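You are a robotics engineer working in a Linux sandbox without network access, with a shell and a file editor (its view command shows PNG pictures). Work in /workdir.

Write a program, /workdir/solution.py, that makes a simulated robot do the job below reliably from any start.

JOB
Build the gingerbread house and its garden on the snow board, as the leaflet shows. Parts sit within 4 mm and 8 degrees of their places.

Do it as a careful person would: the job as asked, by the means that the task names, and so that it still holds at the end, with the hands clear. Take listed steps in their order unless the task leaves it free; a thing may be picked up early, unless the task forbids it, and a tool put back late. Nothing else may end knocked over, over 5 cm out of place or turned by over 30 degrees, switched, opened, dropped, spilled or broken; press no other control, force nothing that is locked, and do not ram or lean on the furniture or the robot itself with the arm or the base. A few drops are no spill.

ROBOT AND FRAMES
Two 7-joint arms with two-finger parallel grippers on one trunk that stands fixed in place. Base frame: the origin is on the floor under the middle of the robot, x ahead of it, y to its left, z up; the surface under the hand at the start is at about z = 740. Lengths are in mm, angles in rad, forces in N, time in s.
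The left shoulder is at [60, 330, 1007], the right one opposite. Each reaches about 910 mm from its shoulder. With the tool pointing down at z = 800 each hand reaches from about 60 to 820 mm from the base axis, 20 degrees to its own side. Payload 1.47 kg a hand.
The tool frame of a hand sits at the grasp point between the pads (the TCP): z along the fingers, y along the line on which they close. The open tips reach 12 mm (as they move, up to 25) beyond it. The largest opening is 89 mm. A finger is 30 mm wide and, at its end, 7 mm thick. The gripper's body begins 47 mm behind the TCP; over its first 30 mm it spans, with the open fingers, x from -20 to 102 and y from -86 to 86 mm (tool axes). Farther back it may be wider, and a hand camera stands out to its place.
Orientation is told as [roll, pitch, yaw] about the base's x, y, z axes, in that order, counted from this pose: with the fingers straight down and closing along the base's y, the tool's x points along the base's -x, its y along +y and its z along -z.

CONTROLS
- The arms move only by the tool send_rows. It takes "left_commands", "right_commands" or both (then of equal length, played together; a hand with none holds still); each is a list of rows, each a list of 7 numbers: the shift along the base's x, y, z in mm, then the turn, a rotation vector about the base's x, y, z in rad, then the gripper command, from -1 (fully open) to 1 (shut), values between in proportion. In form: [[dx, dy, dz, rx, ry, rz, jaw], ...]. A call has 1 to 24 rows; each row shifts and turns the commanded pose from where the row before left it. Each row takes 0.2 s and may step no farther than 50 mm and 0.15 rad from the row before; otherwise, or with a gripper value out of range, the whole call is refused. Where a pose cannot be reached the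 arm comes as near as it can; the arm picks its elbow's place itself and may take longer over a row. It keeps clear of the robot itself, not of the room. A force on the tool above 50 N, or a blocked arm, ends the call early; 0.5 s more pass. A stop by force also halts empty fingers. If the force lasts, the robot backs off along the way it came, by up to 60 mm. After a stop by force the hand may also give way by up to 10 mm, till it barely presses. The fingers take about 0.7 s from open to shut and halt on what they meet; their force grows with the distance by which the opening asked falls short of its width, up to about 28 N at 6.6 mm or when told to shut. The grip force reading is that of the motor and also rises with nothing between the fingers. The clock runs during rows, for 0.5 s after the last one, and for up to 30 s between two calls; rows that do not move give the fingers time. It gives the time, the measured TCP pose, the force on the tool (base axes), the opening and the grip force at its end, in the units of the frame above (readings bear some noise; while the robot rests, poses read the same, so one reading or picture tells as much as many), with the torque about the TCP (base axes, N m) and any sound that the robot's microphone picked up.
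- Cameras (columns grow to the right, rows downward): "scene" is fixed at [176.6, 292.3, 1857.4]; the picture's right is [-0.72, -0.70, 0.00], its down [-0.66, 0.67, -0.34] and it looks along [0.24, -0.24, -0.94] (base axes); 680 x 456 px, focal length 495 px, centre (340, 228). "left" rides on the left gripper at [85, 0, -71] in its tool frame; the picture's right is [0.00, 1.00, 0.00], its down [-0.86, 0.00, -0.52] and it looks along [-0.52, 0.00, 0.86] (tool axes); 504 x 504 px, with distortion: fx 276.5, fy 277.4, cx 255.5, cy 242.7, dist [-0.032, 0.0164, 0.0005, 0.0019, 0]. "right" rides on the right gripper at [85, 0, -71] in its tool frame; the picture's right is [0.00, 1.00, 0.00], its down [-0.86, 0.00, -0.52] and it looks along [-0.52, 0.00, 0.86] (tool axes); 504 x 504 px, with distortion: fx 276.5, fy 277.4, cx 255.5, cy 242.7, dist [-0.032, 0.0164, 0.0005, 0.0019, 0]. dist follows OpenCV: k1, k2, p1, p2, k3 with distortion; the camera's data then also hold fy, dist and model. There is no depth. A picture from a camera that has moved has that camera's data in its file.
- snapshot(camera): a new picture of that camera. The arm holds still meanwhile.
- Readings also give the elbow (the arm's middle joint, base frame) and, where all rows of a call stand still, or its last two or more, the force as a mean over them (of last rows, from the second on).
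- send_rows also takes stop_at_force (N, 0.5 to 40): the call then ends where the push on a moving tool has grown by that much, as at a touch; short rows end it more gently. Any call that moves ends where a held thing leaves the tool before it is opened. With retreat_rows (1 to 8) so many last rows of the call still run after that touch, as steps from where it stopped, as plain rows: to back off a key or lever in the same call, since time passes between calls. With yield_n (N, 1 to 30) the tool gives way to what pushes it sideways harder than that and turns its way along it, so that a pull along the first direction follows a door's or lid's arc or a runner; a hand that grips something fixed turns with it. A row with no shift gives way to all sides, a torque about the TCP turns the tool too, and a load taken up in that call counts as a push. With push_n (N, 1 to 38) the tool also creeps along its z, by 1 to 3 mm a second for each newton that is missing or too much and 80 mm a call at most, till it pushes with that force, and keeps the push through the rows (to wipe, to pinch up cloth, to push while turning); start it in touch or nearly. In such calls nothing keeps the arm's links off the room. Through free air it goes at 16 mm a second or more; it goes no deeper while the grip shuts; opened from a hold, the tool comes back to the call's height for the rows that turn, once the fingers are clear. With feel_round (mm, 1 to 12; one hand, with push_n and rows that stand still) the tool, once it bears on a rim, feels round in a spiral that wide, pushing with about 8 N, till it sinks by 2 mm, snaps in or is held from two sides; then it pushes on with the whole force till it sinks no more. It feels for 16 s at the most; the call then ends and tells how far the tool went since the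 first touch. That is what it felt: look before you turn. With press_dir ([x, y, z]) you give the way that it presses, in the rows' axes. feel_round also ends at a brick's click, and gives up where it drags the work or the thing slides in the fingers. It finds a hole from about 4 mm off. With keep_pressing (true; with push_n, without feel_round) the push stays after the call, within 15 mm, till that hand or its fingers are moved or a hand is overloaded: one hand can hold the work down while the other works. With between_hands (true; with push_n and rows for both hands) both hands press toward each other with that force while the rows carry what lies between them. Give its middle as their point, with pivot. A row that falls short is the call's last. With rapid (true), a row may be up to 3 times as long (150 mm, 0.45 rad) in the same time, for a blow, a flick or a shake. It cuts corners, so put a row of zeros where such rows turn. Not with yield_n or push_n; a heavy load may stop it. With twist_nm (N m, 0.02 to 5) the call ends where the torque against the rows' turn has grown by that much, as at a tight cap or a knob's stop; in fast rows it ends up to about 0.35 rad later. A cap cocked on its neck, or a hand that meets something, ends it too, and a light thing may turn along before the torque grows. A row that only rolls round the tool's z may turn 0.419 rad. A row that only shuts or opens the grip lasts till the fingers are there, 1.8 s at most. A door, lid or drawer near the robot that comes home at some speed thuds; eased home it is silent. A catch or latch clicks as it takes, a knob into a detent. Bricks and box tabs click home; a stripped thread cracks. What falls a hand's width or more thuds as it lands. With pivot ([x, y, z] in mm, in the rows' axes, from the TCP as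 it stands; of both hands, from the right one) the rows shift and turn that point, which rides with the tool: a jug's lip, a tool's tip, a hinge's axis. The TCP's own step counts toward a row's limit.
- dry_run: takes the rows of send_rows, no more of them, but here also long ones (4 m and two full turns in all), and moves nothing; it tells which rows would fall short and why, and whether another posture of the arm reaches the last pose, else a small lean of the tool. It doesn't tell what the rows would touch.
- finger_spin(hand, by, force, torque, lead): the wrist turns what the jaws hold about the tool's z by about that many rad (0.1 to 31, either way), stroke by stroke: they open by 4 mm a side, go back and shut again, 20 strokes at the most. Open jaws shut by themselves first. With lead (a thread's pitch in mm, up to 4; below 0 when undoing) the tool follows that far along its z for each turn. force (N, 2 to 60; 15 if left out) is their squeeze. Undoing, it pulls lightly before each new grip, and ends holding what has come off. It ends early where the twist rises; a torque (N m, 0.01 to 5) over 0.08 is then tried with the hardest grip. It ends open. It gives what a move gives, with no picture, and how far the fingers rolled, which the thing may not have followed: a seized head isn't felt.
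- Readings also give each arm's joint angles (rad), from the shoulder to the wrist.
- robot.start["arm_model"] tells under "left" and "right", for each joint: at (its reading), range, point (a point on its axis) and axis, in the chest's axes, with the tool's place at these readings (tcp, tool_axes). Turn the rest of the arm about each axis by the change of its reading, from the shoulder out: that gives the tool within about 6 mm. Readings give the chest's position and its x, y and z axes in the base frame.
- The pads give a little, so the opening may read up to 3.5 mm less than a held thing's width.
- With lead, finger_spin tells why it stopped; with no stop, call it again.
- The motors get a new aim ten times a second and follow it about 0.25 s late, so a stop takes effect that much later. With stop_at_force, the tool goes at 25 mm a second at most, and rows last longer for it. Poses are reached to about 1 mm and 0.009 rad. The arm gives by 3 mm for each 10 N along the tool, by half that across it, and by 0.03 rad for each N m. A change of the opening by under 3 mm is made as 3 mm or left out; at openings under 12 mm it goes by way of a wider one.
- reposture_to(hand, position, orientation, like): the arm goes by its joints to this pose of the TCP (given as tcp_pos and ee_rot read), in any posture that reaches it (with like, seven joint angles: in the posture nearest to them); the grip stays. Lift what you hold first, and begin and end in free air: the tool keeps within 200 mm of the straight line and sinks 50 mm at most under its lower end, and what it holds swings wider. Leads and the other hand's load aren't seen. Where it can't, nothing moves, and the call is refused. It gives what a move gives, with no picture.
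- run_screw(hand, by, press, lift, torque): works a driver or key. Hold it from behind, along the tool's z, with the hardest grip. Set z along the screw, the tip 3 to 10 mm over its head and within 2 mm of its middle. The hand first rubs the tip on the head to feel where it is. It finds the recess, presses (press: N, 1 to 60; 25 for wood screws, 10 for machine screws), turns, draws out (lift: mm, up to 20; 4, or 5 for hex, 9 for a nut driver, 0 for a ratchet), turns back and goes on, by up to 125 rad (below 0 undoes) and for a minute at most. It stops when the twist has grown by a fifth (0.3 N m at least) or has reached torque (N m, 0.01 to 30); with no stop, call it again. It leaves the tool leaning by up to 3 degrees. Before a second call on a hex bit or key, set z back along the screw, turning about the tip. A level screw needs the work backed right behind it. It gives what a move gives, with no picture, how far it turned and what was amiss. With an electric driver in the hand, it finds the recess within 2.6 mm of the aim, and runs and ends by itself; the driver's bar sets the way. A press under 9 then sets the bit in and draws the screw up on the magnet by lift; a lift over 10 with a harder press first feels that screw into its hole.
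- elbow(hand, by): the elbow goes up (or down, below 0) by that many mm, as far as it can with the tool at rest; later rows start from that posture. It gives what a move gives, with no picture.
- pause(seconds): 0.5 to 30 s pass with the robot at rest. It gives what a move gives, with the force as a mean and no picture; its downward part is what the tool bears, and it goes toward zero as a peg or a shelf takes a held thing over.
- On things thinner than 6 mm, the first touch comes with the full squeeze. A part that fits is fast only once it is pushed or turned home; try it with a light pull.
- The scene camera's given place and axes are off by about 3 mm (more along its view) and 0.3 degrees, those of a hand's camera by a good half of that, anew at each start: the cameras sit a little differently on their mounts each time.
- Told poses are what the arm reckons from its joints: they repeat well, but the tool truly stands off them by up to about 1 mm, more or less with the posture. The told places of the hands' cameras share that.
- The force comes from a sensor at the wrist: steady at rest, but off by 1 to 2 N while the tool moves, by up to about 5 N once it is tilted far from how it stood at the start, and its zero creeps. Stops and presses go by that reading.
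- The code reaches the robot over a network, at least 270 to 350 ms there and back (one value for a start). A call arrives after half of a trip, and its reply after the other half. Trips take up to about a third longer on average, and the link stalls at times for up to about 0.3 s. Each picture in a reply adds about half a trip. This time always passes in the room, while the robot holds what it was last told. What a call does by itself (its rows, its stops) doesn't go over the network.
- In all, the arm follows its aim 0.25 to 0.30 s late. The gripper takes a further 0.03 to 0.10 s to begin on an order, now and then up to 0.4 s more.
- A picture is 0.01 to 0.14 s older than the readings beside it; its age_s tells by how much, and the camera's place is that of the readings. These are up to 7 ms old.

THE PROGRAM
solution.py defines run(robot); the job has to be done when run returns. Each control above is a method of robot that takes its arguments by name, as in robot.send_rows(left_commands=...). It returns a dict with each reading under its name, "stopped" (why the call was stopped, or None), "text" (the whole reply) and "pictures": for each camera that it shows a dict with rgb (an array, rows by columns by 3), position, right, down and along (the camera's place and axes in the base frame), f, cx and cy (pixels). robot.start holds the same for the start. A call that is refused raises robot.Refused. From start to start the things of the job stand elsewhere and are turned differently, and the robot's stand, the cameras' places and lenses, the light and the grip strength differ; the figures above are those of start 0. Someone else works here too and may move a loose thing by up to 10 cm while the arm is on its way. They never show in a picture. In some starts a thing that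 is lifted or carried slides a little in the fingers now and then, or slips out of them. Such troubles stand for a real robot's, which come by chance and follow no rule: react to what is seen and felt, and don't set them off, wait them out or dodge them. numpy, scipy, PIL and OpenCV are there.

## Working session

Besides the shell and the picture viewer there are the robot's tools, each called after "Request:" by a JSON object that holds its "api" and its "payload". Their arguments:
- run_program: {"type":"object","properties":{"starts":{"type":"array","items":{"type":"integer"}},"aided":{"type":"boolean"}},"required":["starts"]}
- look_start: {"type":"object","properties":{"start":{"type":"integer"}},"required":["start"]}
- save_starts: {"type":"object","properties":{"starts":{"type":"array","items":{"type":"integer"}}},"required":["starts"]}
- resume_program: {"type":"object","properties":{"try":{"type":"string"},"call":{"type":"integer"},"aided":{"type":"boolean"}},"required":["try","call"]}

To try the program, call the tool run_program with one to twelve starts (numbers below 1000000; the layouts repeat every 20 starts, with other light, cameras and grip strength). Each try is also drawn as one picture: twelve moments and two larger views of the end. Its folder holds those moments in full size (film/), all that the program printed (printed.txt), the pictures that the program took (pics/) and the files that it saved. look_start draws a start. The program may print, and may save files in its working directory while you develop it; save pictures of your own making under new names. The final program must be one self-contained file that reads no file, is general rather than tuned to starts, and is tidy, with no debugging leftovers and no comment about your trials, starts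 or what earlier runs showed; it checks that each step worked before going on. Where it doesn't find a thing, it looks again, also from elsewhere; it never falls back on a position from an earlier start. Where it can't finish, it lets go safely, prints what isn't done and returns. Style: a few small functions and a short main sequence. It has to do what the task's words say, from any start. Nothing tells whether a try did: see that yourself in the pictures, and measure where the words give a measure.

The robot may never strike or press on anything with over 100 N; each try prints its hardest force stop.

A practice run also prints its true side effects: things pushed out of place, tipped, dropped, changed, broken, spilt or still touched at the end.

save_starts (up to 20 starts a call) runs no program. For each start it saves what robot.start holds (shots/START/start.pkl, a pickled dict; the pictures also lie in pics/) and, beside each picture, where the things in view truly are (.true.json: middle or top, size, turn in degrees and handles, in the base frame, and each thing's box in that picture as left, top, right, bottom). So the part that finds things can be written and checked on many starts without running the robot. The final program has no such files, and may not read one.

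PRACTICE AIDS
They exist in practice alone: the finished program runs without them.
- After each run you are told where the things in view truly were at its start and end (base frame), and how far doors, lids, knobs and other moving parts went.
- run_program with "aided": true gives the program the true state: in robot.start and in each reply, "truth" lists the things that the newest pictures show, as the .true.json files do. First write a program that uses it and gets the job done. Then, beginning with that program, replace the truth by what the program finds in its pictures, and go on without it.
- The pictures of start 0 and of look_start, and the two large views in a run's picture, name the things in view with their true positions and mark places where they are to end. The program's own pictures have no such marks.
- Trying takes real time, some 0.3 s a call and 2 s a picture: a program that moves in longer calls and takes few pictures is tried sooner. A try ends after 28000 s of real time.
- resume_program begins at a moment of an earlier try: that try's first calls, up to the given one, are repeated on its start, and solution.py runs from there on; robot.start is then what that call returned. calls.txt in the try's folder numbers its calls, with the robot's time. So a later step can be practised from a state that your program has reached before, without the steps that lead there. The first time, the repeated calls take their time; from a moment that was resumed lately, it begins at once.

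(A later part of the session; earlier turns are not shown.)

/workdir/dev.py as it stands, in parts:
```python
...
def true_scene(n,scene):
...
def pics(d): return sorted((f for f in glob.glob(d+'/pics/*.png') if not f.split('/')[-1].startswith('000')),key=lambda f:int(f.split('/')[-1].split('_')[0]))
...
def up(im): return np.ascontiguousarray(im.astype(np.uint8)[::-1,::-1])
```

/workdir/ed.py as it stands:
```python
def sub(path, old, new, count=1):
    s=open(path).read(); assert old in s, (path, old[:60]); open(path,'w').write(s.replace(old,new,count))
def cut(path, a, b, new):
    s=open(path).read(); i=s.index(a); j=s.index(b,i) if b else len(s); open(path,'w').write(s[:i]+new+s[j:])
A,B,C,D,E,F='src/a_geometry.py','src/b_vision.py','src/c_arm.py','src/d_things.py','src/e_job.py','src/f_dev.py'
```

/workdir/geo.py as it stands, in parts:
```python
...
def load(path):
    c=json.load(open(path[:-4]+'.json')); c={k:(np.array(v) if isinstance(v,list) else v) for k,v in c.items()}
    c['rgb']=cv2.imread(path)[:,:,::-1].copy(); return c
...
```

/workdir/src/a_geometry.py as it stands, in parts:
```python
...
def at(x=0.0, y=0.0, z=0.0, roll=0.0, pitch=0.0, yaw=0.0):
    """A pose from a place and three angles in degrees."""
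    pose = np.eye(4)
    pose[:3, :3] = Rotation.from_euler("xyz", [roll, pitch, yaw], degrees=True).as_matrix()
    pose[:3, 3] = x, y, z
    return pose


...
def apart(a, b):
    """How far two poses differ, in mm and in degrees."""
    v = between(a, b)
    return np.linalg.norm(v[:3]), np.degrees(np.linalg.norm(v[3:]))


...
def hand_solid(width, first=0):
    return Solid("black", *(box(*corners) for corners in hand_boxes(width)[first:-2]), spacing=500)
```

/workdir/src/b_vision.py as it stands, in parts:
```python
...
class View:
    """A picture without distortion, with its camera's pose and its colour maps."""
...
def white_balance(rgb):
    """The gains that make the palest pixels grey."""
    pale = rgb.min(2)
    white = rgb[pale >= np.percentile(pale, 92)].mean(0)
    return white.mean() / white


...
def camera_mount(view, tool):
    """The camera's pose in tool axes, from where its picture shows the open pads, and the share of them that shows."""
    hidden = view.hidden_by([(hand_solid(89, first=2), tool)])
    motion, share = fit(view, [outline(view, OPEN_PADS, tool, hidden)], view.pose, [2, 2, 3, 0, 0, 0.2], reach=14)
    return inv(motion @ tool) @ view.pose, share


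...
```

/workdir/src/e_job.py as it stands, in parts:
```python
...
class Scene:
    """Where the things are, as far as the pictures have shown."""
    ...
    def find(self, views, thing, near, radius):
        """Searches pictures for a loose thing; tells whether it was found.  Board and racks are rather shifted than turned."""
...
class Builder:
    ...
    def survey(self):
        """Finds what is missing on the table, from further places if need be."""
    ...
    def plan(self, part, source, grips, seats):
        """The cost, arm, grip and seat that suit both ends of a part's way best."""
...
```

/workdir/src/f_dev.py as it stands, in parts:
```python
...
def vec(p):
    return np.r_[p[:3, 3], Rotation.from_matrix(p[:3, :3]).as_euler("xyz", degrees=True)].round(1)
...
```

```bash
cd /workdir; sed -n 1,290p src/e_job.py
```

```text
# ---------------------------------------------------------------- finding things

ALIKE = [{"ginger", "chocolate"}, {"wood", "baked", "yellow"}, {"white", "snow", "striped"},
         {"red", "pink", "rosy", "striped"}, {"green"}]
HOVER = 70


class Scene:
    """Where the things are, as far as the pictures have shown."""

    def __init__(self):
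        self.board = Thing("snow board", [BOARD, BOARD_SIDES], at(z=BOARD_Z))
        racks = [Thing("wall rack", [WALL_RACK], at(z=RACK_Z)), Thing("garden rack", [GARDEN_RACK], at(z=RACK_Z))]
        self.leaflet = Thing("leaflet", [LEAFLET], at(z=TABLE_Z), printed=DRAWINGS,
                             blue=[(x, -12, 0) for x in range(-220, 221, 10)])
        self.parts = parts_in_order(*racks)
        self.things = [self.board, *racks, self.leaflet, *self.parts]

    def known(self, but=None):
        return [t for t in self.things if t is not but and (t.base if isinstance(t.base, Thing) else t).found]

    def group(self, thing):
        """A thing, and if it is a rack, what stands in it."""
        return [thing, *(p for p in self.parts if p.base is thing is not self.board)]

    def outlines(self, view, thing):
        """A thing's outlines, without what the hand and other parts hide or may be taken for."""
        def in_front(other):
            rays = carry(other.pose, other.solids[0].inside) - view.pose[:3, 3]
            lengths, ray = np.linalg.norm(rays, axis=1), thing.middle - view.pose[:3, 3]
            return lengths[np.argmax(rays @ ray / lengths)] < np.linalg.norm(ray)

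        parts = [t for t in self.known(but=thing) if isinstance(t, Part) and (
            not isinstance(thing, Part) or in_front(t) or t.solids[0].colour == thing.solids[0].colour)]
        hidden = view.hidden_by([view.hand, *((s, t.pose) for t in parts for s in t.solids)])
        floor = BOARD_Z + 1 if isinstance(thing, Part) and thing.base else 0.0
        return [outline(view, solid, thing.pose, hidden, floor) for solid in thing.solids]

    def trial(self, view, thing, pose, slack, rounds=2):
        """Fits a thing near a pose; gives the share of its outline that shows, and the better pose."""
        before, held = thing.local, isinstance(thing.base, Arm)
        for _ in range(rounds):
            thing.put(pose, thing.base)
            frame = thing.base.pose @ at(z=15) if held else level(pose, pose[2, 3])
            outlines = [o for t in self.group(thing) for o in self.outlines(view, t)]
            motion, share = fit(view, outlines, frame, slack, squash=0.03 * held)
            pose = motion @ pose
        thing.local = before
        return share, pose

    def confirm(self, view, thing, slack, least=0.45, variants=(at(),)):
        """Measures a thing near where it should be, or near variants of that; tells whether the picture shows it."""
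        share, pose = best(self.trial(view, thing, thing.pose @ variant, slack, rounds=1) for variant in variants)
        log(f"   fit {thing.name} d {vec(inv(thing.pose) @ pose)} share {share:.2f} n {fit.total}", error(thing, pose) if isinstance(thing, Part) else "")  # DEV
        record(view, thing, pose)  # DEV
        if share > least:
            thing.put(pose, thing.base)
        return share > least

    def check_hold(self, view, part):
        """Measures how a roof panel hangs in the hand; the other parts are guided by touch."""
        if part.solids[0] is ROOF:
            for drops in ((0, 5, 10), (0,)):
                self.confirm(view, part, IN_HAND, variants=[at(z=-drop) for drop in drops])

    def check_foot(self, view, part, seat):
        """Measures where the foot of a part that can swing in the fingers stands; gives how far it was off."""
        rim, foot = seat.world(seat.rim), part.pose @ seat.tip
        shifts = np.mgrid[0:1, -12:12:0.2, 0:1] if seat.side else np.mgrid[-20:20:0.2, -5:5:0.2, 0:1]
        shifts, hidden = shifts.reshape(3, -1).T @ rim[:3, :3].T, view.hidden_by([(OPENINGS, self.board.pose)])
        shift, clarity = foot_shift(view, part.solids[-1], part.pose, foot, shifts, hidden)
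        log(f"   foot {(rim[:3, :3].T @ shift).round(1)} {clarity:.2f}")  # DEV
        uv = foot_shift.uv  # DEV
        if not seat.side:
            shift = shift - foot_shift(view, HOLE, rim, rim, shifts[np.linalg.norm(shifts, axis=1) < 5], 0 * hidden)[0]
            log(f"   less hole {(rim[:3, :3].T @ shift).round(1)}")  # DEV
            uv = np.r_[uv, foot_shift.uv]  # DEV
        record(view, part, part.pose, uv)  # DEV
        if clarity < 0.2:
            return 0.0 if seat.side else np.inf
        lever = (part.pose @ part.grip.tool @ at(z=fingertip(part.grip.width)))[2, 3] - foot[2, 3] + 18
        turn = from_vector(np.r_[foot[:3, 3] + shift, np.cross(shift, [0, 0, 1 / lever])])
        part.put(turn @ at(*-foot[:3, 3]) @ part.pose, part.base)
        return np.linalg.norm(shift)

    def relief(self, but):
        """The heights of the table and of the known things on it."""
        heights = np.full((700, 550), TABLE_Z, np.float32)
        faces = [carry(t.pose, face[0]) for t in self.known(but) for s in t.solids for face in s.faces]
        for face in sorted(faces, key=lambda face: face[:, 2].mean()):
            cv2.fillPoly(heights, [cells(face).round().astype(np.int32)], face[:, 2].mean())
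        return heights

    def marks(self, thing, plan):
        """Points of a thing and of what stands on it by colour, and points of the table around it."""
        marks = {}
        for t in self.group(thing):
            for colour, points in [(t.solids[0].colour, t.solids[0].inside), *t.signs.items()]:
                marks.setdefault(colour, []).extend(carry(t.pose, points))
        margin = carry(thing.pose, thing.points)[:, None, :2] + circle(8 if any(thing.sway) else 14, sides=8)
        ring = cv2.convexHull(np.float32(margin.reshape(-1, 2)))[:, 0]
        marks.setdefault("blue", Solid("blue", slab([ring], TABLE_Z + 6, TABLE_Z + 6), spacing=1).points)
        return {colour: carry(inv(plan), np.random.default_rng(0).permutation(points)[:70]) for colour, points in marks.items()}

    def chances(self, view, thing, colours):
        """Where a view shows these colours, other than on known things; those may stand in for the blue table."""
        def cover(things):
            return view.hidden_by([(s, t.pose) for t in things for s in t.solids])

        known, maps = self.known(but=thing), {}
        for colour in colours:
            alike = [t for t in known if t is self.leaflet or any({colour, s.colour} <= kind for kind in ALIKE for s in t.solids)]
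            maps[colour] = view.maps[colour] * (1 - 0.75 * cover(alike))
        maps["blue"] = np.maximum(view.maps["blue"], cover(known) * (0.9 - maps[thing.solids[0].colour]))
        return {colour: np.where(view.hidden_by([view.hand]) > 0, np.float32(0.1), m) for colour, m in maps.items()}

    def find(self, views, thing, near, radius):
        """Searches pictures for a loose thing; tells whether it was found.  Board and racks are rather shifted than turned."""
        steady, before, thing.found = thing.found and not isinstance(thing, Part), thing.local, False
        dump_find(self, views, thing, near, radius)  # DEV
        start = thing.local = thing.lying if any(thing.sway) else before
        plan = at(*carry(start, thing.points).mean(0))
        body, marks = carry(inv(plan) @ start, thing.points), self.marks(thing, plan)
        search = Search(views, [self.chances(view, thing, marks) for view in views], marks, plan[2, 3],
                        body[::1 + len(body) // 150], self.relief(but=thing), thing.sway)
        thing.found, results = True, []
        for rank, place in enumerate(search.run(near, radius)):
            thing.local, likeness, shares = at(*place) @ inv(plan) @ start, search.likeness(place[None])[:, 0], np.zeros(len(views))
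            slack = thing.slack
            for index in np.argsort(likeness):
                shares[index], pose = self.trial(views[index], thing, thing.pose, slack)
                if shares[index] > 0.35:
                    thing.local = pose
            doubt = (1.15 if slack is TUMBLED or rank > 4 else 1) * (2 if steady and apart(before, thing.pose)[1] > 45 else 1)
            results.append((pooled(likeness ** 2 * shares) / doubt, thing.local))
            log(f"   find {thing.name} {vec(thing.pose)} like {likeness.round(2)} shares {shares.round(2)} -> {results[-1][0]:.2f}", error(thing) if isinstance(thing, Part) else "", level=2)  # DEV
        score, pose = best(results)
        thing.found, thing.local = score > 0.16, pose if score > 0.16 else before
        log(f"   found {thing.name} {vec(pose)} {score:.2f}", error(thing, pose) if isinstance(thing, Part) else "")  # DEV
        return thing.found

    def find_seated(self, views, part):
        """Looks whether a lost part stands at its goal or in its rack after all."""
        before = part.local
        for part.base, part.local in ((self.board, part.goals[0]), part.home):
            if part.base and any([self.confirm(view, part, ON_BOARD, 0.5) for view in views]):
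                part.found = True
                return True
        part.base, part.local = None, before
        return False

    def is_built(self, part):
        gaps = [(np.linalg.norm(carry(goal, part.solids[0].middle) - carry(part.local, part.solids[0].middle)),
                 apart(goal, part.local)[1]) for goal in part.goals]
        return part.base is self.board and any(gap < 5.5 and angle < 8 for gap, angle in gaps)

    def free_spots(self, part):
        """A few places on the table, near to a part, with room to lay it down."""
        room = 2 * cv2.distanceTransform(np.uint8(self.relief(but=part) <= TABLE_Z), cv2.DIST_L2, 5)
        spots, chosen = np.mgrid[300:641:20, -440:441:20].reshape(2, -1).T, []
        merit = np.minimum(sample(room, cells(spots)), np.ptp(part.points, axis=0).max() / 2 + 60)
        merit -= np.hypot(*(spots - part.middle[:2]).T) / 30
        for _ in range(3):
            chosen.append(spots[merit.argmax()])
            merit[np.hypot(*(spots - chosen[-1]).T) < 110] = -np.inf
        return chosen

    def clearance(self, tool, width, but):
        """The least gap between a hand and the things around it, at a pose and on the way up from it."""
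        boxes = hand_boxes(width)
        heights = carry(tool, boxes[:, CORNERS])[..., 2].min(1) - TABLE_Z
        if heights.min() < 0:
            return 0.0
        points = np.vstack([carry(t.pose, np.r_[s.points[::2], s.inside[::2]]) for t in self.known(but) for s in t.solids])
        points = points[(np.linalg.norm(points - tool[:3, 3], axis=1) < 330) & (points[:, 2] > TABLE_Z + heights.min() + 0.2)]
        points = np.vstack([carry(inv(lifted(tool, height)), points) for height in (0, 25, 50)])
        outside = np.maximum(boxes[:, None, :3] - points, points - boxes[:, None, 3:])
        return np.linalg.norm(outside.clip(0), axis=2).min(initial=heights[4:].min() - 10)


def best(results):
    return max(results, key=lambda result: result[0])


# ---------------------------------------------------------------- building

class Builder:
    """Carries the parts to the board."""

    def __init__(self, robot):
        self.arms, self.scene = [Arm(robot, "left"), Arm(robot, "right")], Scene()

    def use(self, arm):
        for other in self.arms:
            if other is not arm:
                other.park()

    def overview(self, arm, pose):
        self.use(arm)
        if all(part.base is not arm for part in self.scene.parts):
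            arm.set_width(89)
        arm.travel(pose @ DOWN)
        return arm.look()

    def survey(self):
        """Finds what is missing on the table, from further places if need be."""
        for x, y in ((375, 170), (500, 330), (300, 100)):
            views = [self.overview(arm, at(x, y * arm.sign, 1180, yaw=12 * arm.sign)) for arm in self.arms[::-1]]
            for thing in self.scene.things:
                if not thing.found:
                    self.scene.find(views, thing, (520, 0), 650)
            if all(thing.found for thing in self.scene.things):
                break

    def look_around(self, part):
        """Searches for a part from two sides of where it was last; tells whether it was found."""
        spot = part.middle[:2]
        arm = self.arms[int(spot[1] < 0)]
        x, y = spot - arm.points[0, :2]
        above = at(*arm.points[0, :2], 1040, yaw=np.degrees(np.arctan2(y, x))) @ at(np.clip(np.hypot(x, y), 300, 580))
        views = [self.overview(arm, above @ at(yaw=turn * arm.sign)) for turn in (40, 140)]
        part.lose()
        return self.scene.find_seated(views, part) or self.scene.find(views, part, spot, 250)

    def recover(self, part):
        """Finds a part that is not where it should be."""
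        if not self.look_around(part):
            self.survey()
            if not (part.found and self.look_around(part)):
                raise Failure("it is not to be seen")

    def cost(self, arm, part, grip, *poses):
        """How awkward it is to have a part in this grip at these poses, and to come there from above."""
        tools = [pose @ grip.tool for pose in poses]
        strain = arm.posture(tools[0])[1] + arm.posture(lifted(tools[-1], HOVER))[1]
        gap = min(self.scene.clearance(tool, grip.width + 8, part) for tool in tools) if strain < np.inf else 0
        return strain + np.exp(-gap / 3) if gap > 1 else np.inf

    def plan(self, part, source, grips, seats):
        """The cost, arm, grip and seat that suit both ends of a part's way best."""
        options = [(np.inf, None, None, None)]
        for arm in self.arms:
            for grip in grips:
                taking = self.cost(arm, part, grip, source) + grip.drawback
                if taking < min(option[0] for option in options):
                    options += [(taking + self.cost(arm, part, grip, seat.world(seat.goal), seat.pose()), arm, grip, seat)
                                for seat in seats]
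        return min(options, key=lambda option: option[0])

    def locate(self, arm, thing):
        """Measures a loose thing from where the hand is, searching for it if need be; gives the view if it stayed."""
        expected, view, scene = thing.pose, arm.look(), self.scene
        if isinstance(thing, Part):
            seen = scene.confirm(view, thing, thing.slack, 0.45 if any(thing.sway) else 0.65)
        else:
            seen = scene.confirm(view, thing, CLOSE, 0.7) or scene.confirm(view, thing, LOOSE)
        if seen or scene.find([view], thing, thing.middle[:2], 130):
            return view if max(apart(expected, thing.pose)) < 15 else None
        self.survey()
        if not thing.found:
            raise Failure(f"the {thing.name} is not to be seen")

    def approach(self, part, grips, seats):
        """Brings a hand over a part, till the part is seen where the hand expects it."""
        for _ in range(4):
            cost, arm, grip, seat = self.plan(part, part.pose, grips, seats)
            if arm is None:
                raise Failure("no grip reaches both its place and its goal")
            log(f"  plan {part.name}: {arm.side} cost {cost:.2f} grip {grips.index(grip)} goal {vec(seat.goal)}")  # DEV
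            self.use(arm)
            arm.set_width(grip.opening)
            arm.travel(lifted(part.pose @ grip.tool, HOVER))
            view = self.locate(arm, part.base or part)
            if view:
                if part.base and not self.scene.confirm(view, part, IN_SLOT, 0.35, [at(roll=lean) for lean in (0, -6, 6)]):
                    part.lose()
                    raise Failure("it is not in its place")
                return arm, grip, seat
        raise Failure("it does not stay in place")

    def pick(self, arm, part, grip):
        tool = part.pose @ grip.tool
        arm.feel(lifted(tool, 45), step=10, force=5)
        if arm.feel(lifted(tool, 3), force=3):
            raise Failure("the fingers met something on the way down")
        arm.move(tool)
        if not arm.grip(grip.width, grip.force):
            raise Failure("the fingers missed it")
```

```bash
cd /workdir; sed -n 290,520p src/e_job.py; cat src/f_dev.py
```

```text
            raise Failure("the fingers missed it")
        if part.solids[0] is CANE:
            self.scene.things.append(Thing("candy stick's rest", [CANE], part.pose))
            self.scene.things[-1].found = True
        part.base, part.local, part.grip = arm, inv(grip.tool), grip
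        arm.move(lifted(arm.pose, 16), step=4)
        arm_drop(part)  # DEV

    def press(self, arm, part, pose, **options):
        """Moves a held part toward a pose, till it bears with a force that its grip can take."""
        options = {"step": part.grip.force / 9, "force": 1 + part.grip.force / 4.5} | options
        arm.feel(pose @ inv(part.local), **options)
        if not arm.holds:
            raise Failure("it slipped out of the fingers")

    def touch(self, arm, part, seat, aim, depth):
        """Lowers a part gently till it stands, and gives its offset.  A stop above the rim is tried again."""
        for _ in range(3):
            before = seat.offset(part.pose)[2]
            self.press(arm, part, seat.pose(*aim, -depth), step=0.45, force=1.5, yield_n=1.2)
            offset = seat.offset(part.pose)
            log(f"   touch {aim} at {offset.round(1)} F {arm.force()}")  # DEV
            if offset[2] < 1 or before - offset[2] < 0.7:
                break
        return offset

    def back_off(self, arm, part, seat, height):
        arm.move(seat.shifted(arm.pose, 0, 0, height - seat.offset(part.pose)[2]), step=5)

    def hover(self, arm, part, seat):
        """Carries a part over its seat; tells whether the seat's base is seen there."""
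        arm.travel(lifted(seat.pose() @ inv(part.local), HOVER))
        view = self.locate(arm, seat.base)
        log(f"   hand {part.name} pinch {arm.pinch} width {arm.width}", error(part))  # DEV
        if view:
            self.scene.check_hold(view, part)
            arm.move(lifted(seat.pose() @ inv(part.local), 35))
        return bool(view)

    def gauge(self, arm, part, seat):
        """Sets a part down beside its hole, to learn where its foot is; tells whether the base has stayed."""
        self.press(arm, part, seat.pose(*seat.beside, 12), step=4, force=2)
        height, view = self.touch(arm, part, seat, seat.beside, 8)[2], arm.look()
        stayed = self.scene.confirm(view, seat.base, CLOSE)
        log(f"   gauge {seat.offset(part.pose).round(1)}", error(part))  # DEV
        part.put(lifted(part.pose, -seat.offset(part.pose)[2]), arm)
        swing = self.scene.check_foot(view, part, seat) if part.grip.width > 10 else 0
        if stayed and (height < -6 or swing > 10):
            raise Failure("it hangs askew in the fingers")
        return stayed

    def find_hole(self, arm, part, seat):
        """Dips a part's tip where the hole is likeliest, till it sinks in."""
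        for _ in range(8):
            aim = seat.next_aim()
            arm.move(lifted(arm.pose, 3.5), seat.pose(*aim, 2.5) @ inv(part.local), step=4)
            x, y, z = self.touch(arm, part, seat, aim, 5)
            if z < -2.5:
                return True
            part.put(lifted(part.pose, -np.clip(z, -0.4, 0.4)), arm)
            seat.misses.append((x, y, 0.85))
        return False

    def right_up(self, arm, part, seat):
        """Slides a plate's corner to the end of the slot, and turns the plate upright about it."""
        self.press(arm, part, seat.shifted(part.pose, 7.5 * seat.side, 0, 0.4), step=0.6, force=2.5)
        log(f"   slide {seat.offset(part.pose).round(1)} F {arm.force()}")  # DEV
        edge = at(*carry(part.pose @ seat.tip, [0, 0, 4]), yaw=heading(seat.base.pose))
        self.press(arm, part, edge @ at(z=-4) @ inv(seat.tip), step=1.2, yield_n=1.2)
        log(f"   upright {vec(inv(seat.world(seat.goal)) @ part.pose)} F {arm.force()}")  # DEV

    def push_home(self, arm, part, seat):
        """Pushes a part down, giving way to what guides it; tells whether it came to its goal."""
        short = seat.offset(part.pose)[2] + seat.depth
        for _ in range(3):
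            self.press(arm, part, seat.shifted(part.pose, 0, 0, -short - 5), yield_n=1.2)
            before, short = short, seat.offset(part.pose)[2] + seat.depth
            log(f"   push {vec(inv(seat.world(seat.goal)) @ part.pose)} F {arm.force()}")  # DEV
            if short < 1.5 or before - short < 1:
                break
        return short < max(4, 0.3 * seat.depth)

    def slot_in(self, arm, part, seat):
        if not (self.gauge(arm, part, seat) and self.find_hole(arm, part, seat)):
            return False
        if seat.side:
            self.right_up(arm, part, seat)
        return self.push_home(arm, part, seat)

    def lower_in(self, arm, part, seat):
        """Lowers a part onto those that guide it, and tries beside that where it stands on a rim."""
        self.press(arm, part, seat.pose(0, 0, 12), step=3, force=2)
        view = arm.look()
        if not self.scene.confirm(view, seat.base, CLOSE):
            return False
        self.scene.check_hold(view, part)
        for _ in range(8):
            aim, height = seat.next_aim(), seat.offset(part.pose)[2]
            self.press(arm, part, seat.pose(*aim, height), step=0.6, force=2)
            if height > 0:
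                self.touch(arm, part, seat, aim, 1)
            log(f"   aim {aim} at {seat.offset(part.pose).round(1)}", error(part))  # DEV
            if self.push_home(arm, part, seat):
                return True
            seat.misses.append((*aim, 0.85))
            self.back_off(arm, part, seat, seat.offset(part.pose)[2] + 3)
        return False

    def release(self, arm, part, base):
        part.put(part.pose, base)
        arm.set_width(arm.width + 9)
        arm.move(arm.pose @ at(z=-30) if part.solids[0] is ROOF else lifted(arm.pose, 30), step=10)
        arm.move(lifted(arm.pose, 40))

    def set_down(self, arm, part, seat):
        """Lays a held part on the table, or fits it into its seat."""
        if seat.base is None:
            arm.travel(lifted(seat.goal @ inv(part.local), 40))
            self.press(arm, part, lifted(seat.goal, 12), step=4, force=2)
            self.press(arm, part, lifted(seat.goal, -3), step=0.8, force=2)
            return self.release(arm, part, None)
        for _ in range(4):
            if self.hover(arm, part, seat):
                if (self.slot_in if seat.in_hole else self.lower_in)(arm, part, seat):
                    return self.release(arm, part, seat.base)
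                self.back_off(arm, part, seat, 14)
                seat.misses = [(x, y, 0.7 * certainty) for x, y, certainty in seat.misses]
        raise Failure("it does not go in")

    def table_seats(self, part):
        return [Seat(part, None, at(*spot, yaw=yaw) @ part.lying)
                for spot in self.scene.free_spots(part) for yaw in range(0, 360, 45)]

    def put_back(self, arm, part, source):
        """Frees the hand of a part: into the slot that it came from, or else onto a free place of the table."""
        seats = [source] if source.base else self.table_seats(part)
        cost, seat = min(((self.cost(arm, part, part.grip, seat.world(seat.goal)), seat) for seat in seats), key=lambda o: o[0])
        if cost < np.inf:
            self.set_down(arm, part, seat)

    def transfer(self, part, grips, seats):
        """Takes a part to one of the seats."""
        arm, grip, seat = self.approach(part, grips, seats)
        source = Seat(part, part.base, part.local)
        try:
            self.pick(arm, part, grip)
            self.set_down(arm, part, seat)
        except Failure as trouble:
            log("   FAIL transfer", trouble, arm.pinch, arm.width)  # DEV
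            grip.drawback += 0.5
            if part.base is arm and arm.holds:
                arm.move(lifted(arm.pose, 15), step=5)
                self.put_back(arm, part, source)
            raise
        return arm, seat

    def turn_round(self, part, seats):
        """Lays a part anew at a free place, so that a leaning hand can take it."""
        places = self.table_seats(part)
        costs = [self.plan(part, place.goal, part.low_grips or part.grips, seats[::1 + len(seats) // 12])[0] for place in places]
        self.transfer(part, part.turning_grips, [place for place, cost in zip(places, costs) if cost < min(costs) + 1])

    def check(self, arm, part, seat):
        """Looks whether a part has stayed where it was put."""
        view, part.local = arm.look(), seat.goal
        self.scene.confirm(view, seat.base, CLOSE)
        if not self.scene.confirm(view, part, ON_BOARD, 0.3):
            part.lose()

    def advance(self, part):
        """Takes the next step toward having a part at its goal."""
        if not (part.base or part).found:
            return self.survey() if part.base else self.recover(part)
        lies = part.base is None and abs(part.pose[2, :3] @ part.lying[2, :3]) > 0.5
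        grips = part.low_grips if lies and part.low_grips else part.grips
        seats = [Seat(part, self.scene.board, goal) for goal in (part.stands if lies and part.stands else part.goals)]
        if lies and self.plan(part, part.pose, grips, seats)[0] > 4:
            return self.turn_round(part, seats)
        arm, seat = self.transfer(part, grips, seats)
        self.check(arm, part, seat)

    def build(self, part):
        """Builds a part in, beginning anew after a mishap; tells whether it is at its goal."""
        for _ in range(8):
            log(f"== {part.name}")  # DEV
            try:
                self.advance(part)
            except Failure as trouble:
                print(f"Trouble with the {part.name}: {trouble}")
                log("   FAIL", trouble, error(part))  # DEV
                self.let_go()
            if self.scene.is_built(part):
                return True
        return False

    def let_go(self):
        """Sets down what a hand still holds, right where it is, and takes the hands up."""
        for arm in self.arms:
            with suppress(Failure):
                for part in self.scene.parts:
                    if part.base is arm:
                        part.lose()
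                        if arm.holds:
                            arm.feel(lifted(arm.pose, TABLE_Z - arm.pose[2, 3]), step=3)
            with suppress(Failure):
                if arm.pose[2, 3] < 1000:
                    arm.set_width(arm.width + 9)
                    arm.feel(lifted(arm.pose, 70), force=10)


def run(robot):
    robot = Logged(robot)  # DEV
    builder = Builder(robot)
    builder.survey()
    roofs = [p for p in builder.scene.parts if p.solids[0] is ROOF]
    if (roofs[0].middle[1] > roofs[1].middle[1]) != (builder.scene.board.pose[1, 0] < 0):
        roofs[0].goals, roofs[1].goals = roofs[1].goals, roofs[0].goals
    for index, part in enumerate(builder.scene.parts):
        if not wanted(builder, index): continue  # DEV
        if not builder.build(part):
            print("Not built in:", ", ".join(p.name for p in builder.scene.parts[index:]))
            if give_up(builder, part): continue  # DEV
            break
    for arm in builder.arms:
        with suppress(Failure):
            arm.park()
    finish(robot, builder)  # DEV


# DEV-BEGIN
import os, pickle, warnings
warnings.simplefilter("ignore")
np.set_printoptions(precision=2, suppress=True, linewidth=200)
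STATE = {"t": 0.0, "pic": 0, "calls": 0, "truth": {}, "records": []}
LOG = open("log.txt", "w") if os.environ.get("NOLOG") is None else None
LOG2 = open("log2.txt", "w") if LOG else None
def log(*a, level=1):
    if LOG or os.environ.get("NOLOG") != "0": print(f"[{STATE['t']:6.1f} c{STATE['calls']} p{STATE['pic']}]", *a, file=LOG if level == 1 else LOG2, flush=True)
def vec(p):
    return np.r_[p[:3, 3], Rotation.from_matrix(p[:3, :3]).as_euler("xyz", degrees=True)].round(1)
class Logged:
    def __init__(s, robot): s.robot, s.start, s.Refused = robot, robot.start, robot.Refused
    def __getattr__(s, name):
        def call(**kw):
            STATE["calls"] += 1
            if name == "send_rows" and STATE.get("drop") is not None:
                key = [k for k in kw if k.endswith("commands")][0]; rows = kw[key]; n = min(STATE["drop"], len(rows) - 1); STATE["drop"] = None
                wide = float(np.interp(STATE["dropw"] + 12, JAW_WIDTHS, JAW_COMMANDS))
                getattr(s.robot, name)(**{key: rows[:n - 1] + [[*r[:6], wide] for r in rows[n - 1:n + 2]]})
                r = s.robot.send_rows(**{key: [[0, 0, 0, 0, 0, 0, rows[0][6]]] * 3}); r["stopped"] = f"test drop in row {n} of {len(rows)}"
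            else: r = getattr(s.robot, name)(**kw)
            STATE["t"] = r.get("t", STATE["t"])
            if name == "snapshot":
                STATE["pic"] += 1
                if r.get("truth"): STATE["truth"] = r["truth"]
            if r["stopped"] and "as much as was asked" not in r["stopped"]: log("   STOP", name, r["stopped"])
            extra = [l for l in r["text"].split("\n") if l and not l.startswith(("t:", "left_", "right_", "chest", "stopped", "every row", "left joints allow", "right joints allow"))]
            if extra and name not in ("snapshot", "dry_run"): log("   TEXT", [e[:200] for e in extra])
            return r
        return call
def truth(robot): return [(t["name"], t["centre"], t["yaw"], t["tilt"]) for t in STATE["truth"]]
def dots(view):
    out = [np.zeros((0, 3), np.float32)]
    for colour, uv, n in fit.outlines:
        o, c = edge_offsets(view, colour, uv, n, 2)
        out.append(np.c_[uv, c & (np.abs(o) < 1)].astype(np.float32))
    return np.vstack(out)
BOARDS = {0: (415.0, 99.0), 1: (426.0, -66.0), 2: (407.0, 52.0), 3: (506.0, -10.0), 4: (467.0, 92.0), 5: (483.0, 38.0), 6: (510.0, -63.0), 7: (431.0, 6.0), 8: (449.0, 100.0), 9: (525.0, -2.0), 10: (453.0, 2.0), 11: (377.0, 68.0), 12: (424.0, 61.0), 13: (471.0, 8.0), 14: (516.0, 88.0), 15: (479.0, 57.0), 16: (385.0, 15.0), 17: (464.0, 63.0), 18: (555.0, 96.0), 19: (396.0, 40.0)}
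CONFIG = {}
def config(builder):
    if "cfg" not in STATE:
        b = builder.scene.board.pose[:2, 3]; key = min(BOARDS, key=lambda k: np.hypot(*(b - BOARDS[k])))
        STATE["cfg"], STATE["parts"] = CONFIG.get(key, {}), builder.scene.parts; STATE["rng"] = np.random.default_rng(int(b[0] * 1000)); log("layout", key, STATE["cfg"])
    return STATE["cfg"]
def wanted(builder, index): return index in config(builder).get("only", range(16))
def give_up(builder, part):
    log("GIVE UP", part.name)
    if not part.found: builder.scene.things.remove(part)
    return bool(config(builder))
def arm_drop(part):
    index = STATE["parts"].index(part)
    if index in STATE["cfg"].get("drop", []):
        STATE["cfg"]["drop"].remove(index); STATE["drop"] = int(STATE["rng"].choice([4, 5, 6, 7, 8, 9, 11, 13, 16, 20])); STATE["dropw"] = part.grip.width
def dump_find(scene, views, thing, near, radius):
    if not LOG: return
    STATE.setdefault("finds", []).append(dict(index=scene.things.index(thing), near=near, radius=radius, truth=STATE["truth"],
        things=[(t.name, t.pose, scene.things.index(t.base) if isinstance(t.base, Thing) else None, t.found, t.sway) for t in scene.things],
        views=[(v.pic, v.gains, v.pose, v.width, v.hand[1]) for v in views]))
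    pickle.dump(STATE["finds"], open("finds.pkl", "wb"))
def record(view, thing, pose, uv=None):
    STATE["records"].append(dict(pic=STATE["pic"], name=thing.name, prior=thing.pose, pose=pose, view=view.pose, tool=view.hand[1], dots=dots(view) if uv is None else np.c_[uv, np.ones(len(uv))], foot=uv is not None))
    if LOG: pickle.dump(STATE["records"], open("records.pkl", "wb"))
TRUE_NAME = {"gable": "gable wall", "door": "chocolate door panel", "fence": "biscuit fence", "lower tree": "lower tree piece", "upper tree": "upper tree piece"}
def error(part, pose=None):
    pose = part.pose if pose is None else pose
    name = TRUE_NAME.get(part.name, TRUE_NAME.get(part.name.split()[-1], part.name))
    pts = np.vstack([s.points for s in part.solids]); mid = carry(pose, (pts.min(0) + pts.max(0)) / 2)
    ts = [t for t in STATE["truth"] if t["name"] == name]
    if not ts: return "true: -"
    t = min(ts, key=lambda t: np.linalg.norm(t["centre"] - mid))
    return f"true: {(pose[:3, :3].T @ (t['centre'] - mid)).round(1)} yaw {(t['yaw'] - heading(pose) + 90) % 180 - 90:.0f} tilt {t['tilt']}/{np.degrees(np.arccos(pose[2, 2])):.0f}"
def finish(robot, builder):
    robot.snapshot(camera="scene")
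    log("END", truth(robot))
    pickle.dump(STATE["truth"], open("end.pkl", "wb"))
    print(" \n" * 1200)
# DEV-END
```

```bash
cd /workdir; cat dev.py rv.py t4.py t6.py make.py ed.py lg.sh; ls runs
```

```text
import glob,json,os,pickle,sys,time
os.environ['NOLOG']='1'
import numpy as np, cv2
exec(compile(''.join(open(f).read() for f in sorted(glob.glob('/workdir/src/*.py'))),'/workdir/solution.py','exec'))
from geo import load,save
def tile(ims,cols,out='/workdir/tmp/a.png'):
    ims=list(ims)
    while len(ims)%cols: ims.append(ims[0]*0)
    save(out,np.vstack([np.hstack(ims[i:i+cols]) for i in range(0,len(ims),cols)]))
class Fake:
    def __init__(s,n): s.start=pickle.load(open(f'/workdir/shots/{n%20}/start.pkl','rb'))
def layout(n):
    th={}
    for c in ['scene','left','right']:
        for t in json.load(open(f'/workdir/shots/{n%20}/pics/000_{c}.true.json'))['things']: th[(t['name'],tuple(t['centre']))]=t
    by={}
    for (k,c),t in sorted(th.items()): by.setdefault(k,[]).append(t)
    return by
def true_scene(n,scene):
    L=layout(n); b=L['snow board'][0]; scene.board.local=at(*b['centre'][:2],760,yaw=b['yaw'])
    def rack(name,names,local):
        ts=[t for k in names for t in L.get(k,[])]
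        t=ts[0]; c=np.mean([t['centre'] for t in ts],0); return at(*c[:2],758,yaw=t['yaw'])@at(*(-np.array(local)))
    scene.things[1].local=rack('w',['gable wall'],(0,38)); scene.things[2].local=rack('g',['chocolate door panel'],(-55,-20))
    for p,t in zip([p for p in scene.parts if p.name=='roof panel'],L['roof panel']): p.local=at(*t['centre'][:2],740,yaw=t['yaw'])
    for p in scene.parts:
        if 'lolli' in p.name:
            t=L[p.name][0]; p.local=at(*t['centre'][:2],751,yaw=t['yaw']-90)@at(x=16,pitch=78)
        if p.name=='candy stick': p.local=at(b['centre'][0]+175,b['centre'][1]+70,758,yaw=71+n*40)
    scene.things[3].local=at(b['centre'][0]+290,b['centre'][1]-200,740,yaw=-90)
    for t in scene.things: t.found=True
PAL=dict(blue=(60,110,220),white=(255,255,255),ginger=(150,70,10),wood=(230,180,100),green=(0,190,0),red=(255,0,0),yellow=(255,255,0),pink=(255,120,220))
def classes(v):
    im=sum(v.maps[k][...,None]*np.array(c) for k,c in PAL.items())+(v.maps['neutral']-v.maps['white'])[...,None]*90
    return im.clip(0,255).astype(np.uint8)[::-1,::-1]
def pics(d): return sorted((f for f in glob.glob(d+'/pics/*.png') if not f.split('/')[-1].startswith('000')),key=lambda f:int(f.split('/')[-1].split('_')[0]))
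def survey_views(d):
    out=[]
    for s in pickle.load(open(d+'/survey.pkl','rb')):
        p=load(pics(d)[s['pic']-1]); g=white_balance(p['rgb']); m,sh=camera_offset(View(p,g),s['tool']); v=View(p,g,m); v.hand=hand_solid(89),s['tool']; v.share=sh; v.pic=p; out.append(v)
    return out
def up(im): return np.ascontiguousarray(im.astype(np.uint8)[::-1,::-1])
# python3 rv.py RUN pic,pic,... [cols] [size] [crop u0,v0,u1,v1 in the turned picture]
from dev import *
d=sys.argv[1]; sel=[int(x) for x in sys.argv[2].split(',')]; cols=int(sys.argv[3]) if len(sys.argv)>3 else 3; size=int(sys.argv[4]) if len(sys.argv)>4 else 600
crop=[int(x) for x in sys.argv[5].split(',')] if len(sys.argv)>5 else [0,0,504,504]
R=pickle.load(open(d+'/records.pkl','rb')); ims=[]
for k in sel:
    v=View(load(pics(d)[k-1])); s=size/(crop[2]-crop[0])
    im=cv2.resize(up(v.rgb)[crop[1]:crop[3],crop[0]:crop[2]],None,fx=s,fy=s,interpolation=cv2.INTER_CUBIC)
    if not os.environ.get('RAW'):
      for j,r in enumerate([r for r in R if r['pic']==k]):
        for u,w,ok in r['dots']:
            cv2.circle(im,(int(((503-u-crop[0]+.5)*s-.5)*16),int(((503-w-crop[1]+.5)*s-.5)*16)),16,((0,255,0),(0,255,255))[j%2] if ok else (255,0,0),-1,shift=4)
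    cv2.putText(im,str(k),(5,20),0,.7,(255,0,0),2); ims.append(im)
tile(ims,cols)
from dev import *
for n in map(int,sys.argv[1:]) if len(sys.argv)>1 else range(20):
    B=Builder(Fake(n)); t=time.time()
    try: true_scene(n,B.scene)
    except Exception as e: print(n,'layout incomplete',repr(e)); continue
    roofs=[p for p in B.scene.parts if p.solids[0] is ROOF]
    if (roofs[0].middle[1] > roofs[1].middle[1]) != (B.scene.board.pose[1, 0] < 0): roofs[0].goals, roofs[1].goals = roofs[1].goals, roofs[0].goals
    out=[]; board=B.scene.board.pose
    for p in B.scene.parts:
        seats=[Seat(p,B.scene.board,g) for g in p.goals]
        c,arm,grip,goal=B.plan(p,p.pose,p.grips,seats)
        if arm: out.append(f'{arm.side[0].upper()}{p.grips.index(grip)}:{c:.1f}')
        else: out.append('FAIL-'+p.name); goal=seats[0]
        if STICK in p.solids and c>4:
            t1=time.time(); places = B.table_seats(p)
            costs = [B.plan(p, place.goal, p.low_grips[:2], seats[::1 + len(seats) // 12])[0] for place in places]
            goals = [place for place, cost in zip(places, costs) if cost < min(costs) + 1]
            c2,a2,g2,s2=B.plan(p,p.pose,p.turning_grips,goals)
            out.append(f'(turn {min(costs):.1f} n{len(goals)} {c2:.1f} {s2 and s2.goal[:2,3]} {time.time()-t1:.0f}s)')
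        p.put(board@goal.goal,B.scene.board)
    print(n,vec(B.scene.board.pose)[[0,1,5]],' '.join(out),round(time.time()-t),flush=True)
from dev import *
import dev
quiet=len(sys.argv)<2
if quiet: dev.log=lambda *a:None
for n in (map(int,sys.argv[1:]) if not quiet else range(100,110)):
    vs=survey_views(f'runs/012_start{n}'); sc=Scene(); tr=Scene(); true_scene(n,tr); t=time.time(); out=[]
    for th,tt in zip(sc.things,tr.things):
        if th.base is None:
            ok=sc.find(vs,th,(520,0),650)
            cands=[q for q in tr.things if q.name==tt.name]
            d=min((apart(th.pose,q.pose) for q in cands))
            out.append(f"{th.name[:4]} {'' if ok else 'MISS '}"+(f"{d[0]:.0f}/{d[1]:.0f}" if th.name not in('leaflet','candy stick') else str(vec(th.pose)[[0,1,5]].round())))
    print(n,' | '.join(out),f'{time.time()-t:.0f}s')
import glob,re,sys
s=''.join(open(f).read() for f in sorted(glob.glob('/workdir/src/*.py')))
if 'final' in sys.argv:
    s=re.sub(r'\n*# DEV-BEGIN.*?# DEV-END\n','\n',s,flags=re.S)
    s=''.join(l for l in s.splitlines(True) if '# DEV' not in l)
open('/workdir/solution.py','w').write(s); compile(s,'solution.py','exec'); print(s.count('\n'),'lines')
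def sub(path, old, new, count=1):
    s=open(path).read(); assert old in s, (path, old[:60]); open(path,'w').write(s.replace(old,new,count))
def cut(path, a, b, new):
    s=open(path).read(); i=s.index(a); j=s.index(b,i) if b else len(s); open(path,'w').write(s[:i]+new+s[j:])
A,B,C,D,E,F='src/a_geometry.py','src/b_vision.py','src/c_arm.py','src/d_things.py','src/e_job.py','src/f_dev.py'
#!/bin/bash
sed 's/  */ /g; s/\[ /[/g; s/ \]/]/g; s/-0\. /0 /g; s/ 0\. / 0 /g' $1/log.txt | cut -c1-${2:-170}
002_start1
003_start0
004_start0
005_start0
006_start0
007_start0
008_start0
009_start0
010_start0
010_start5
011_start0
012_start100
012_start101
012_start102
012_start103
012_start104
012_start105
012_start106
012_start107
012_start108
012_start109
013_start105
014_start104
014_start105
014_start108
015_start100
015_start101
015_start102
015_start103
015_start106
015_start109
015_start111
015_start114
015_start117
015_start118
016_start117
017_start100
017_start101
017_start106
017_start117
018_start100
018_start101
018_start106
018_start117
019_start100
019_start101
019_start103
019_start104
019_start105
019_start107
020_start100
020_start101
020_start106
020_start108
020_start111
020_start117
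```

```bash
cd /workdir; python3 - <<'EOF'
from ed import *
cut('dev.py','def survey_views','def up(','''MOUNT=at(85,0,-71,-31.15,0,90)
def survey_views(d):
    out=[]
    for s in pickle.load(open(d+'/survey.pkl','rb')):
        p=load(pics(d)[s['pic']-1]); g=white_balance(p['rgb']); m,sh=camera_mount(View(p,g,s['tool']@MOUNT),s['tool']); v=View(p,g,s['tool']@m); v.hand=hand_solid(89),s['tool']; v.share=sh; v.pic=p; out.append(v)
    return out
''')
sub('rv.py','v=View(load(pics(d)[k-1]))','v=View(load(pics(d)[k-1]),1.0,at())')
sub('t4.py','c,arm,grip,goal=B.plan(p,p.pose,p.grips,seats)\n        if arm: out.append(f\'{arm.side[0].upper()}{p.grips.index(grip)}','G=p.grips or p.low_grips; c,arm,grip,goal=B.plan(p,p.pose,G,seats)\n        if arm: out.append(f\'{arm.side[0].upper()}{G.index(grip)}')
EOF
cat > t6.py <<'EOF'
from dev import *
import dev
quiet=len(sys.argv)<2 or sys.argv[1]=='q'
scores=[]
def lg(*a,level=1):
    if a[0].startswith('   found'): scores.append(a[0].split()[-1])
    if not quiet: print(*a)
dev.log=lg
for n in (map(int,[a for a in sys.argv[1:] if a!='q']) if len(sys.argv)>1 else range(100,110)):
    vs=survey_views(f'runs/012_start{n}'); sc=Scene(); tr=Scene(); true_scene(n,tr); t=time.process_time(); out=[]
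    for th,tt in zip(sc.things,tr.things):
        if not th.found:
            ok=sc.find(vs,th,(520,0),650)
            cands=[q for q in tr.things if q.name==tt.name]
            d=min((apart(th.pose,q.pose) for q in cands))
            out.append(f"{th.name[:4]} {'' if ok else 'MISS '}"+(f"{d[0]:.0f}/{d[1]:.0f}" if th.name not in('leaflet','candy stick') else str(vec(th.pose)[[0,1,5]].round()))+' '+scores[-1])
    print(n,' | '.join(out),f'{time.process_time()-t:.0f}s',flush=True)
EOF
export OMP_NUM_THREADS=1; (python3 t6.py q 100 101 102 103 104 > tmp/o1.txt 2>&1 &  python3 t6.py q 105 106 107 108 109 > tmp/o2.txt 2>&1; wait); cat tmp/o1.txt tmp/o2.txt
```

```text
100 snow 2/0 0.85 | wall 8/91 0.23 | gard 1/1 0.42 | leaf [ 704. -105.  -92.] 0.42 | roof 1/0 0.67 | roof 2/1 0.38 | cand [592. 171.  71.] 0.50 | red  2/3 0.53 | yell 1/3 0.77 12s
101 snow 2/0 0.91 | wall 3/0 0.53 | gard 2/0 0.29 | leaf [ 751. -184.  -85.] 0.51 | roof 1/0 0.55 | roof 3/0 0.51 | cand [609. -90. 111.] 0.43 | red  MISS 722/102 0.04 | yell MISS 797/77 0.02 12s
102 snow 3/0 0.92 | wall 2/0 0.36 | gard 1/1 0.34 | leaf [ 694. -155. -101.] 0.47 | roof 1/0 0.62 | roof 2/0 0.36 | cand [585.  80.  96.] 0.44 | red  2/3 0.46 | yell 1/2 0.57 12s
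103 snow 1/1 0.88 | wall 1/0 0.39 | gard 0/0 0.35 | leaf [ 808. -174.  -79.] 0.47 | roof 1/0 0.51 | roof 1/0 0.50 | cand [704.  74. 119.] 0.44 | red  1/2 0.75 | yell 3/2 0.56 12s
104 snow 2/0 0.83 | wall 1/89 0.30 | gard 2/0 0.45 | leaf [752. -81. -98.] 0.40 | roof 1/0 0.52 | roof 2/0 0.45 | cand [650.  81. 106.] 0.47 | red  1/3 0.84 | yell 1/2 0.83 12s
105 snow 2/1 0.86 | wall 3/0 0.40 | gard 2/0 0.42 | leaf [ 732. -138.  -97.] 0.39 | roof 1/0 0.52 | roof 1/0 0.44 | cand [640. 135. 106.] 0.47 | red  1/2 0.84 | yell 1/2 0.59 12s
106 snow 4/0 0.82 | wall 4/0 0.50 | gard 3/0 0.30 | leaf [ 727. -206.  -90.] 0.48 | roof 2/0 0.63 | roof 2/0 0.53 | cand [672. -59. 100.] 0.46 | red  MISS 621/46 0.03 | yell MISS 820/95 0.03 12s
107 snow 4/1 0.91 | wall 1/0 0.41 | gard 2/0 0.47 | leaf [ 647. -130.  -91.] 0.42 | roof 2/0 0.55 | roof 2/0 0.51 | cand [606.   7.  89.] 0.49 | red  2/2 0.78 | yell MISS 746/15 0.01 12s
108 snow 2/0 0.80 | wall 11/90 0.20 | gard 4/0 0.43 | leaf [ 763.  -37. -102.] 0.37 | roof 3/0 0.68 | roof 1/0 0.37 | cand [625. 218. 104.] 0.43 | red  2/2 0.58 | yell 2/2 0.72 12s
109 snow 2/0 0.87 | wall 4/0 0.43 | gard 2/0 0.36 | leaf [ 847. -119.  -85.] 0.35 | roof 2/0 0.52 | roof 2/1 0.50 | cand [727.  40. -59.] 0.42 | red  MISS 795/23 0.00 | yell 2/6 0.45 12s
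```

```bash
cd /workdir; export OMP_NUM_THREADS=1; python3 t6.py 100 104 | grep -E "wall|^1" | cut -c1-200; python3 - <<'EOF'
import pickle,numpy as np
for n in (100,101,106):
    print([np.round(s['tool'][:3,3]) for s in pickle.load(open(f'runs/012_start{n}/survey.pkl','rb'))])
EOF
head -30 runs/020_start101/log.txt | cut -c1-160
```

```text
   find wall rack [ 299.6 -156.5  758.    -0.    -0.     2.3] like [0.64 0.5 ] shares [0.18 0.35] -> 0.08 
   find wall rack [ 339.  -153.6  758.    -0.     0.    94. ] like [0.65 0.42] shares [0.24 0.39] -> 0.09 
   find wall rack [551.6 411.8 758.   -0.    0.  177.4] like [0.02 0.8 ] shares [0.   0.51] -> 0.23 
   find wall rack [ 346.8 -140.4  758.     0.     0.  -169. ] like [0.62 0.42] shares [0.21 0.25] -> 0.07 
   find wall rack [550.7 412.1 758.    0.    0.   -2.2] like [0.02 0.75] shares [0.   0.37] -> 0.15 
   found wall rack [551.6 411.8 758.   -0.    0.  177.4] 0.23 
100 snow 2/0 0.85 | wall 8/91 0.23 | gard 1/1 0.42 | leaf [ 704. -105.  -92.] 0.42 | roof 1/0 0.67 | roof 2/1 0.38 | cand [592. 171.  71.] 0.50 | red  2/3 0.53 | yell 1/3 0.77 12s
   find wall rack [582.7 406.2 757.9   0.    0.  163.5] like [0.02 0.79] shares [0.   0.67] -> 0.30 
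   find wall rack [ 605.5  409.6  758.     0.    -0.  -130. ] like [0.02 0.77] shares [0.   0.39] -> 0.16 
   find wall rack [ 590.4 -178.   758.     0.    -0.    89.3] like [0.53 0.52] shares [0.39 0.48] -> 0.12 
   find wall rack [585.9 414.3 758.    0.    0.  -17. ] like [0.02 0.74] shares [0.   0.48] -> 0.18 
   find wall rack [585.8 384.3 758.    0.    0.  140.4] like [0.03 0.74] shares [0.   0.41] -> 0.16 
   found wall rack [582.7 406.2 757.9   0.    0.  163.5] 0.30 
104 snow 2/0 0.83 | wall 1/89 0.30 | gard 2/0 0.45 | leaf [752. -81. -98.] 0.40 | roof 1/0 0.52 | roof 2/0 0.45 | cand [650.  81. 106.] 0.47 | red  1/3 0.84 | yell 1/2 0.83 11s
[array([ 376., -170., 1180.]), array([ 375.,  170., 1182.])]
[array([ 378., -173., 1181.]), array([ 374.,  168., 1179.])]
[array([ 377., -168., 1180.]), array([ 374.,  172., 1181.])]
[  32.1 c16 p2]    find snow board [427.7 -67.1 759.5  -0.    0.1 -83.9] score 1.00 share 0.99
[  32.1 c16 p2]    find snow board [426.8 -65.9 758.3   0.   -0.2 -83.9] score 0.98 share 0.98
[  32.1 c16 p2]    find wall rack [576.2 183.9 758.1   0.   -0.   68.3] score 0.69 share 0.30
[  32.1 c16 p2]    find wall rack [557.9 214.6 757.1   0.   -0.1 -81.7] score 0.89 share 0.88
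[  32.1 c16 p2]    find garden rack [ 541.  -347.3  757.8   -0.1    0.1  -90.4] score 0.74 share 0.81
[  32.1 c16 p2]    find garden rack [ 820.5 -126.   757.9    0.    -0.    37.2] score 0.27 share 0.31
[  32.1 c16 p2]    find leaflet [ 752.5 -184.7  739.8   -0.1   -0.1  -85.1] score 0.86 share 0.81
[  32.1 c16 p2]    find leaflet [ 749.6 -180.6  740.    -0.    -0.   -85. ] score 0.51 share 0.80
[  32.1 c16 p2]    find roof panel [ 373.8 -452.5  740.4   -0.    -0.   105.5] score 0.93 share 0.94
[  32.1 c16 p2]    find roof panel [369.4 254.3 740.1  -0.1  -0.  174.4] score 0.88 share 0.91
[  32.1 c16 p2]    find roof panel [ 633.  -135.6  740.1   -0.    -0.   120.5] score 0.39 share 0.25
[  32.1 c16 p2]    find roof panel [369.4 254.3 740.1  -0.1  -0.  174.4] score 0.88 share 0.91
[  32.1 c16 p2]    find candy stick [611.8 -90.8 758.1  -0.   -0.  -68.1] score 0.74 share 0.80
[  32.1 c16 p2]    find candy stick [611.8 -93.6 758.    0.    0.  -68.2] score 0.78 share 0.77
[  32.1 c16 p2]    find red lollipop [ 692.1 -211.7  750.9    0.    78.  -100.1] score 0.87 share 0.83
[  32.1 c16 p2]    find red lollipop [ 688.4 -210.1  751.    -0.    78.   -96.2] score 0.86 share 0.83
[  32.1 c16 p2]    find yellow lollipop [ 697.5 -390.9  751.    -0.    78.   -66.9] score 0.84 share 0.81
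[  32.1 c16 p2]    find yellow lollipop [ 315.8   59.7  751.     0.    78.  -148.4] score 0.55 share 0.34
[  32.1 c16 p2] == gable
[  32.1 c16 p2]   plan gable: left cost 0.22 grip 3 goal [  0.  68. -12.   0.   0.   0.]
[  48.2 c21 p3]    fit wall rack d [-1.3  3.3  0.3  0.1 -0.   0.1] share 0.82 n 765 
[  48.2 c21 p3]    fit gable d [-0.2  0.3  0.1  0.2 -0.1  0. ] share 0.84 n 299 true: [ 1.7 -0.5  0.2] yaw -0 tilt 0/0
[  57.3 c26 p3]    grip 0.8 width 6.9 force 11.9
[  60.0 c28 p3]    grip 1.5 width 6.0 force 26.8
[  67.8 c33 p4]    fit snow board d [-1.7  1.6 -0.   0.2 -0.   0. ] share 1.00 n 1021 
[  67.8 c33 p4]    hand gable pinch 27.5 width 6.4 true: [ 2.5 -0.3 -6.6] yaw -0 tilt 3/3
[  75.8 c36 p4]    touch (0, -8) at [ 0.5 -7.8  7.5] F [0.1 0.  0.4]
[  77.4 c37 p4]    touch (0, -8) at [ 0.3 -7.4  7.4] F [-0.1  0.1  0.5]
[  78.7 c39 p5]    fit snow board d [-0.3 -0.5  0.1  0.  -0.   0. ] share 1.00 n 928 
[  78.7 c39 p5]    gauge [ 0.7 -6.9  7.4] true: [ 2.5  0.3 -7. ] yaw -0 tilt 3/3
```

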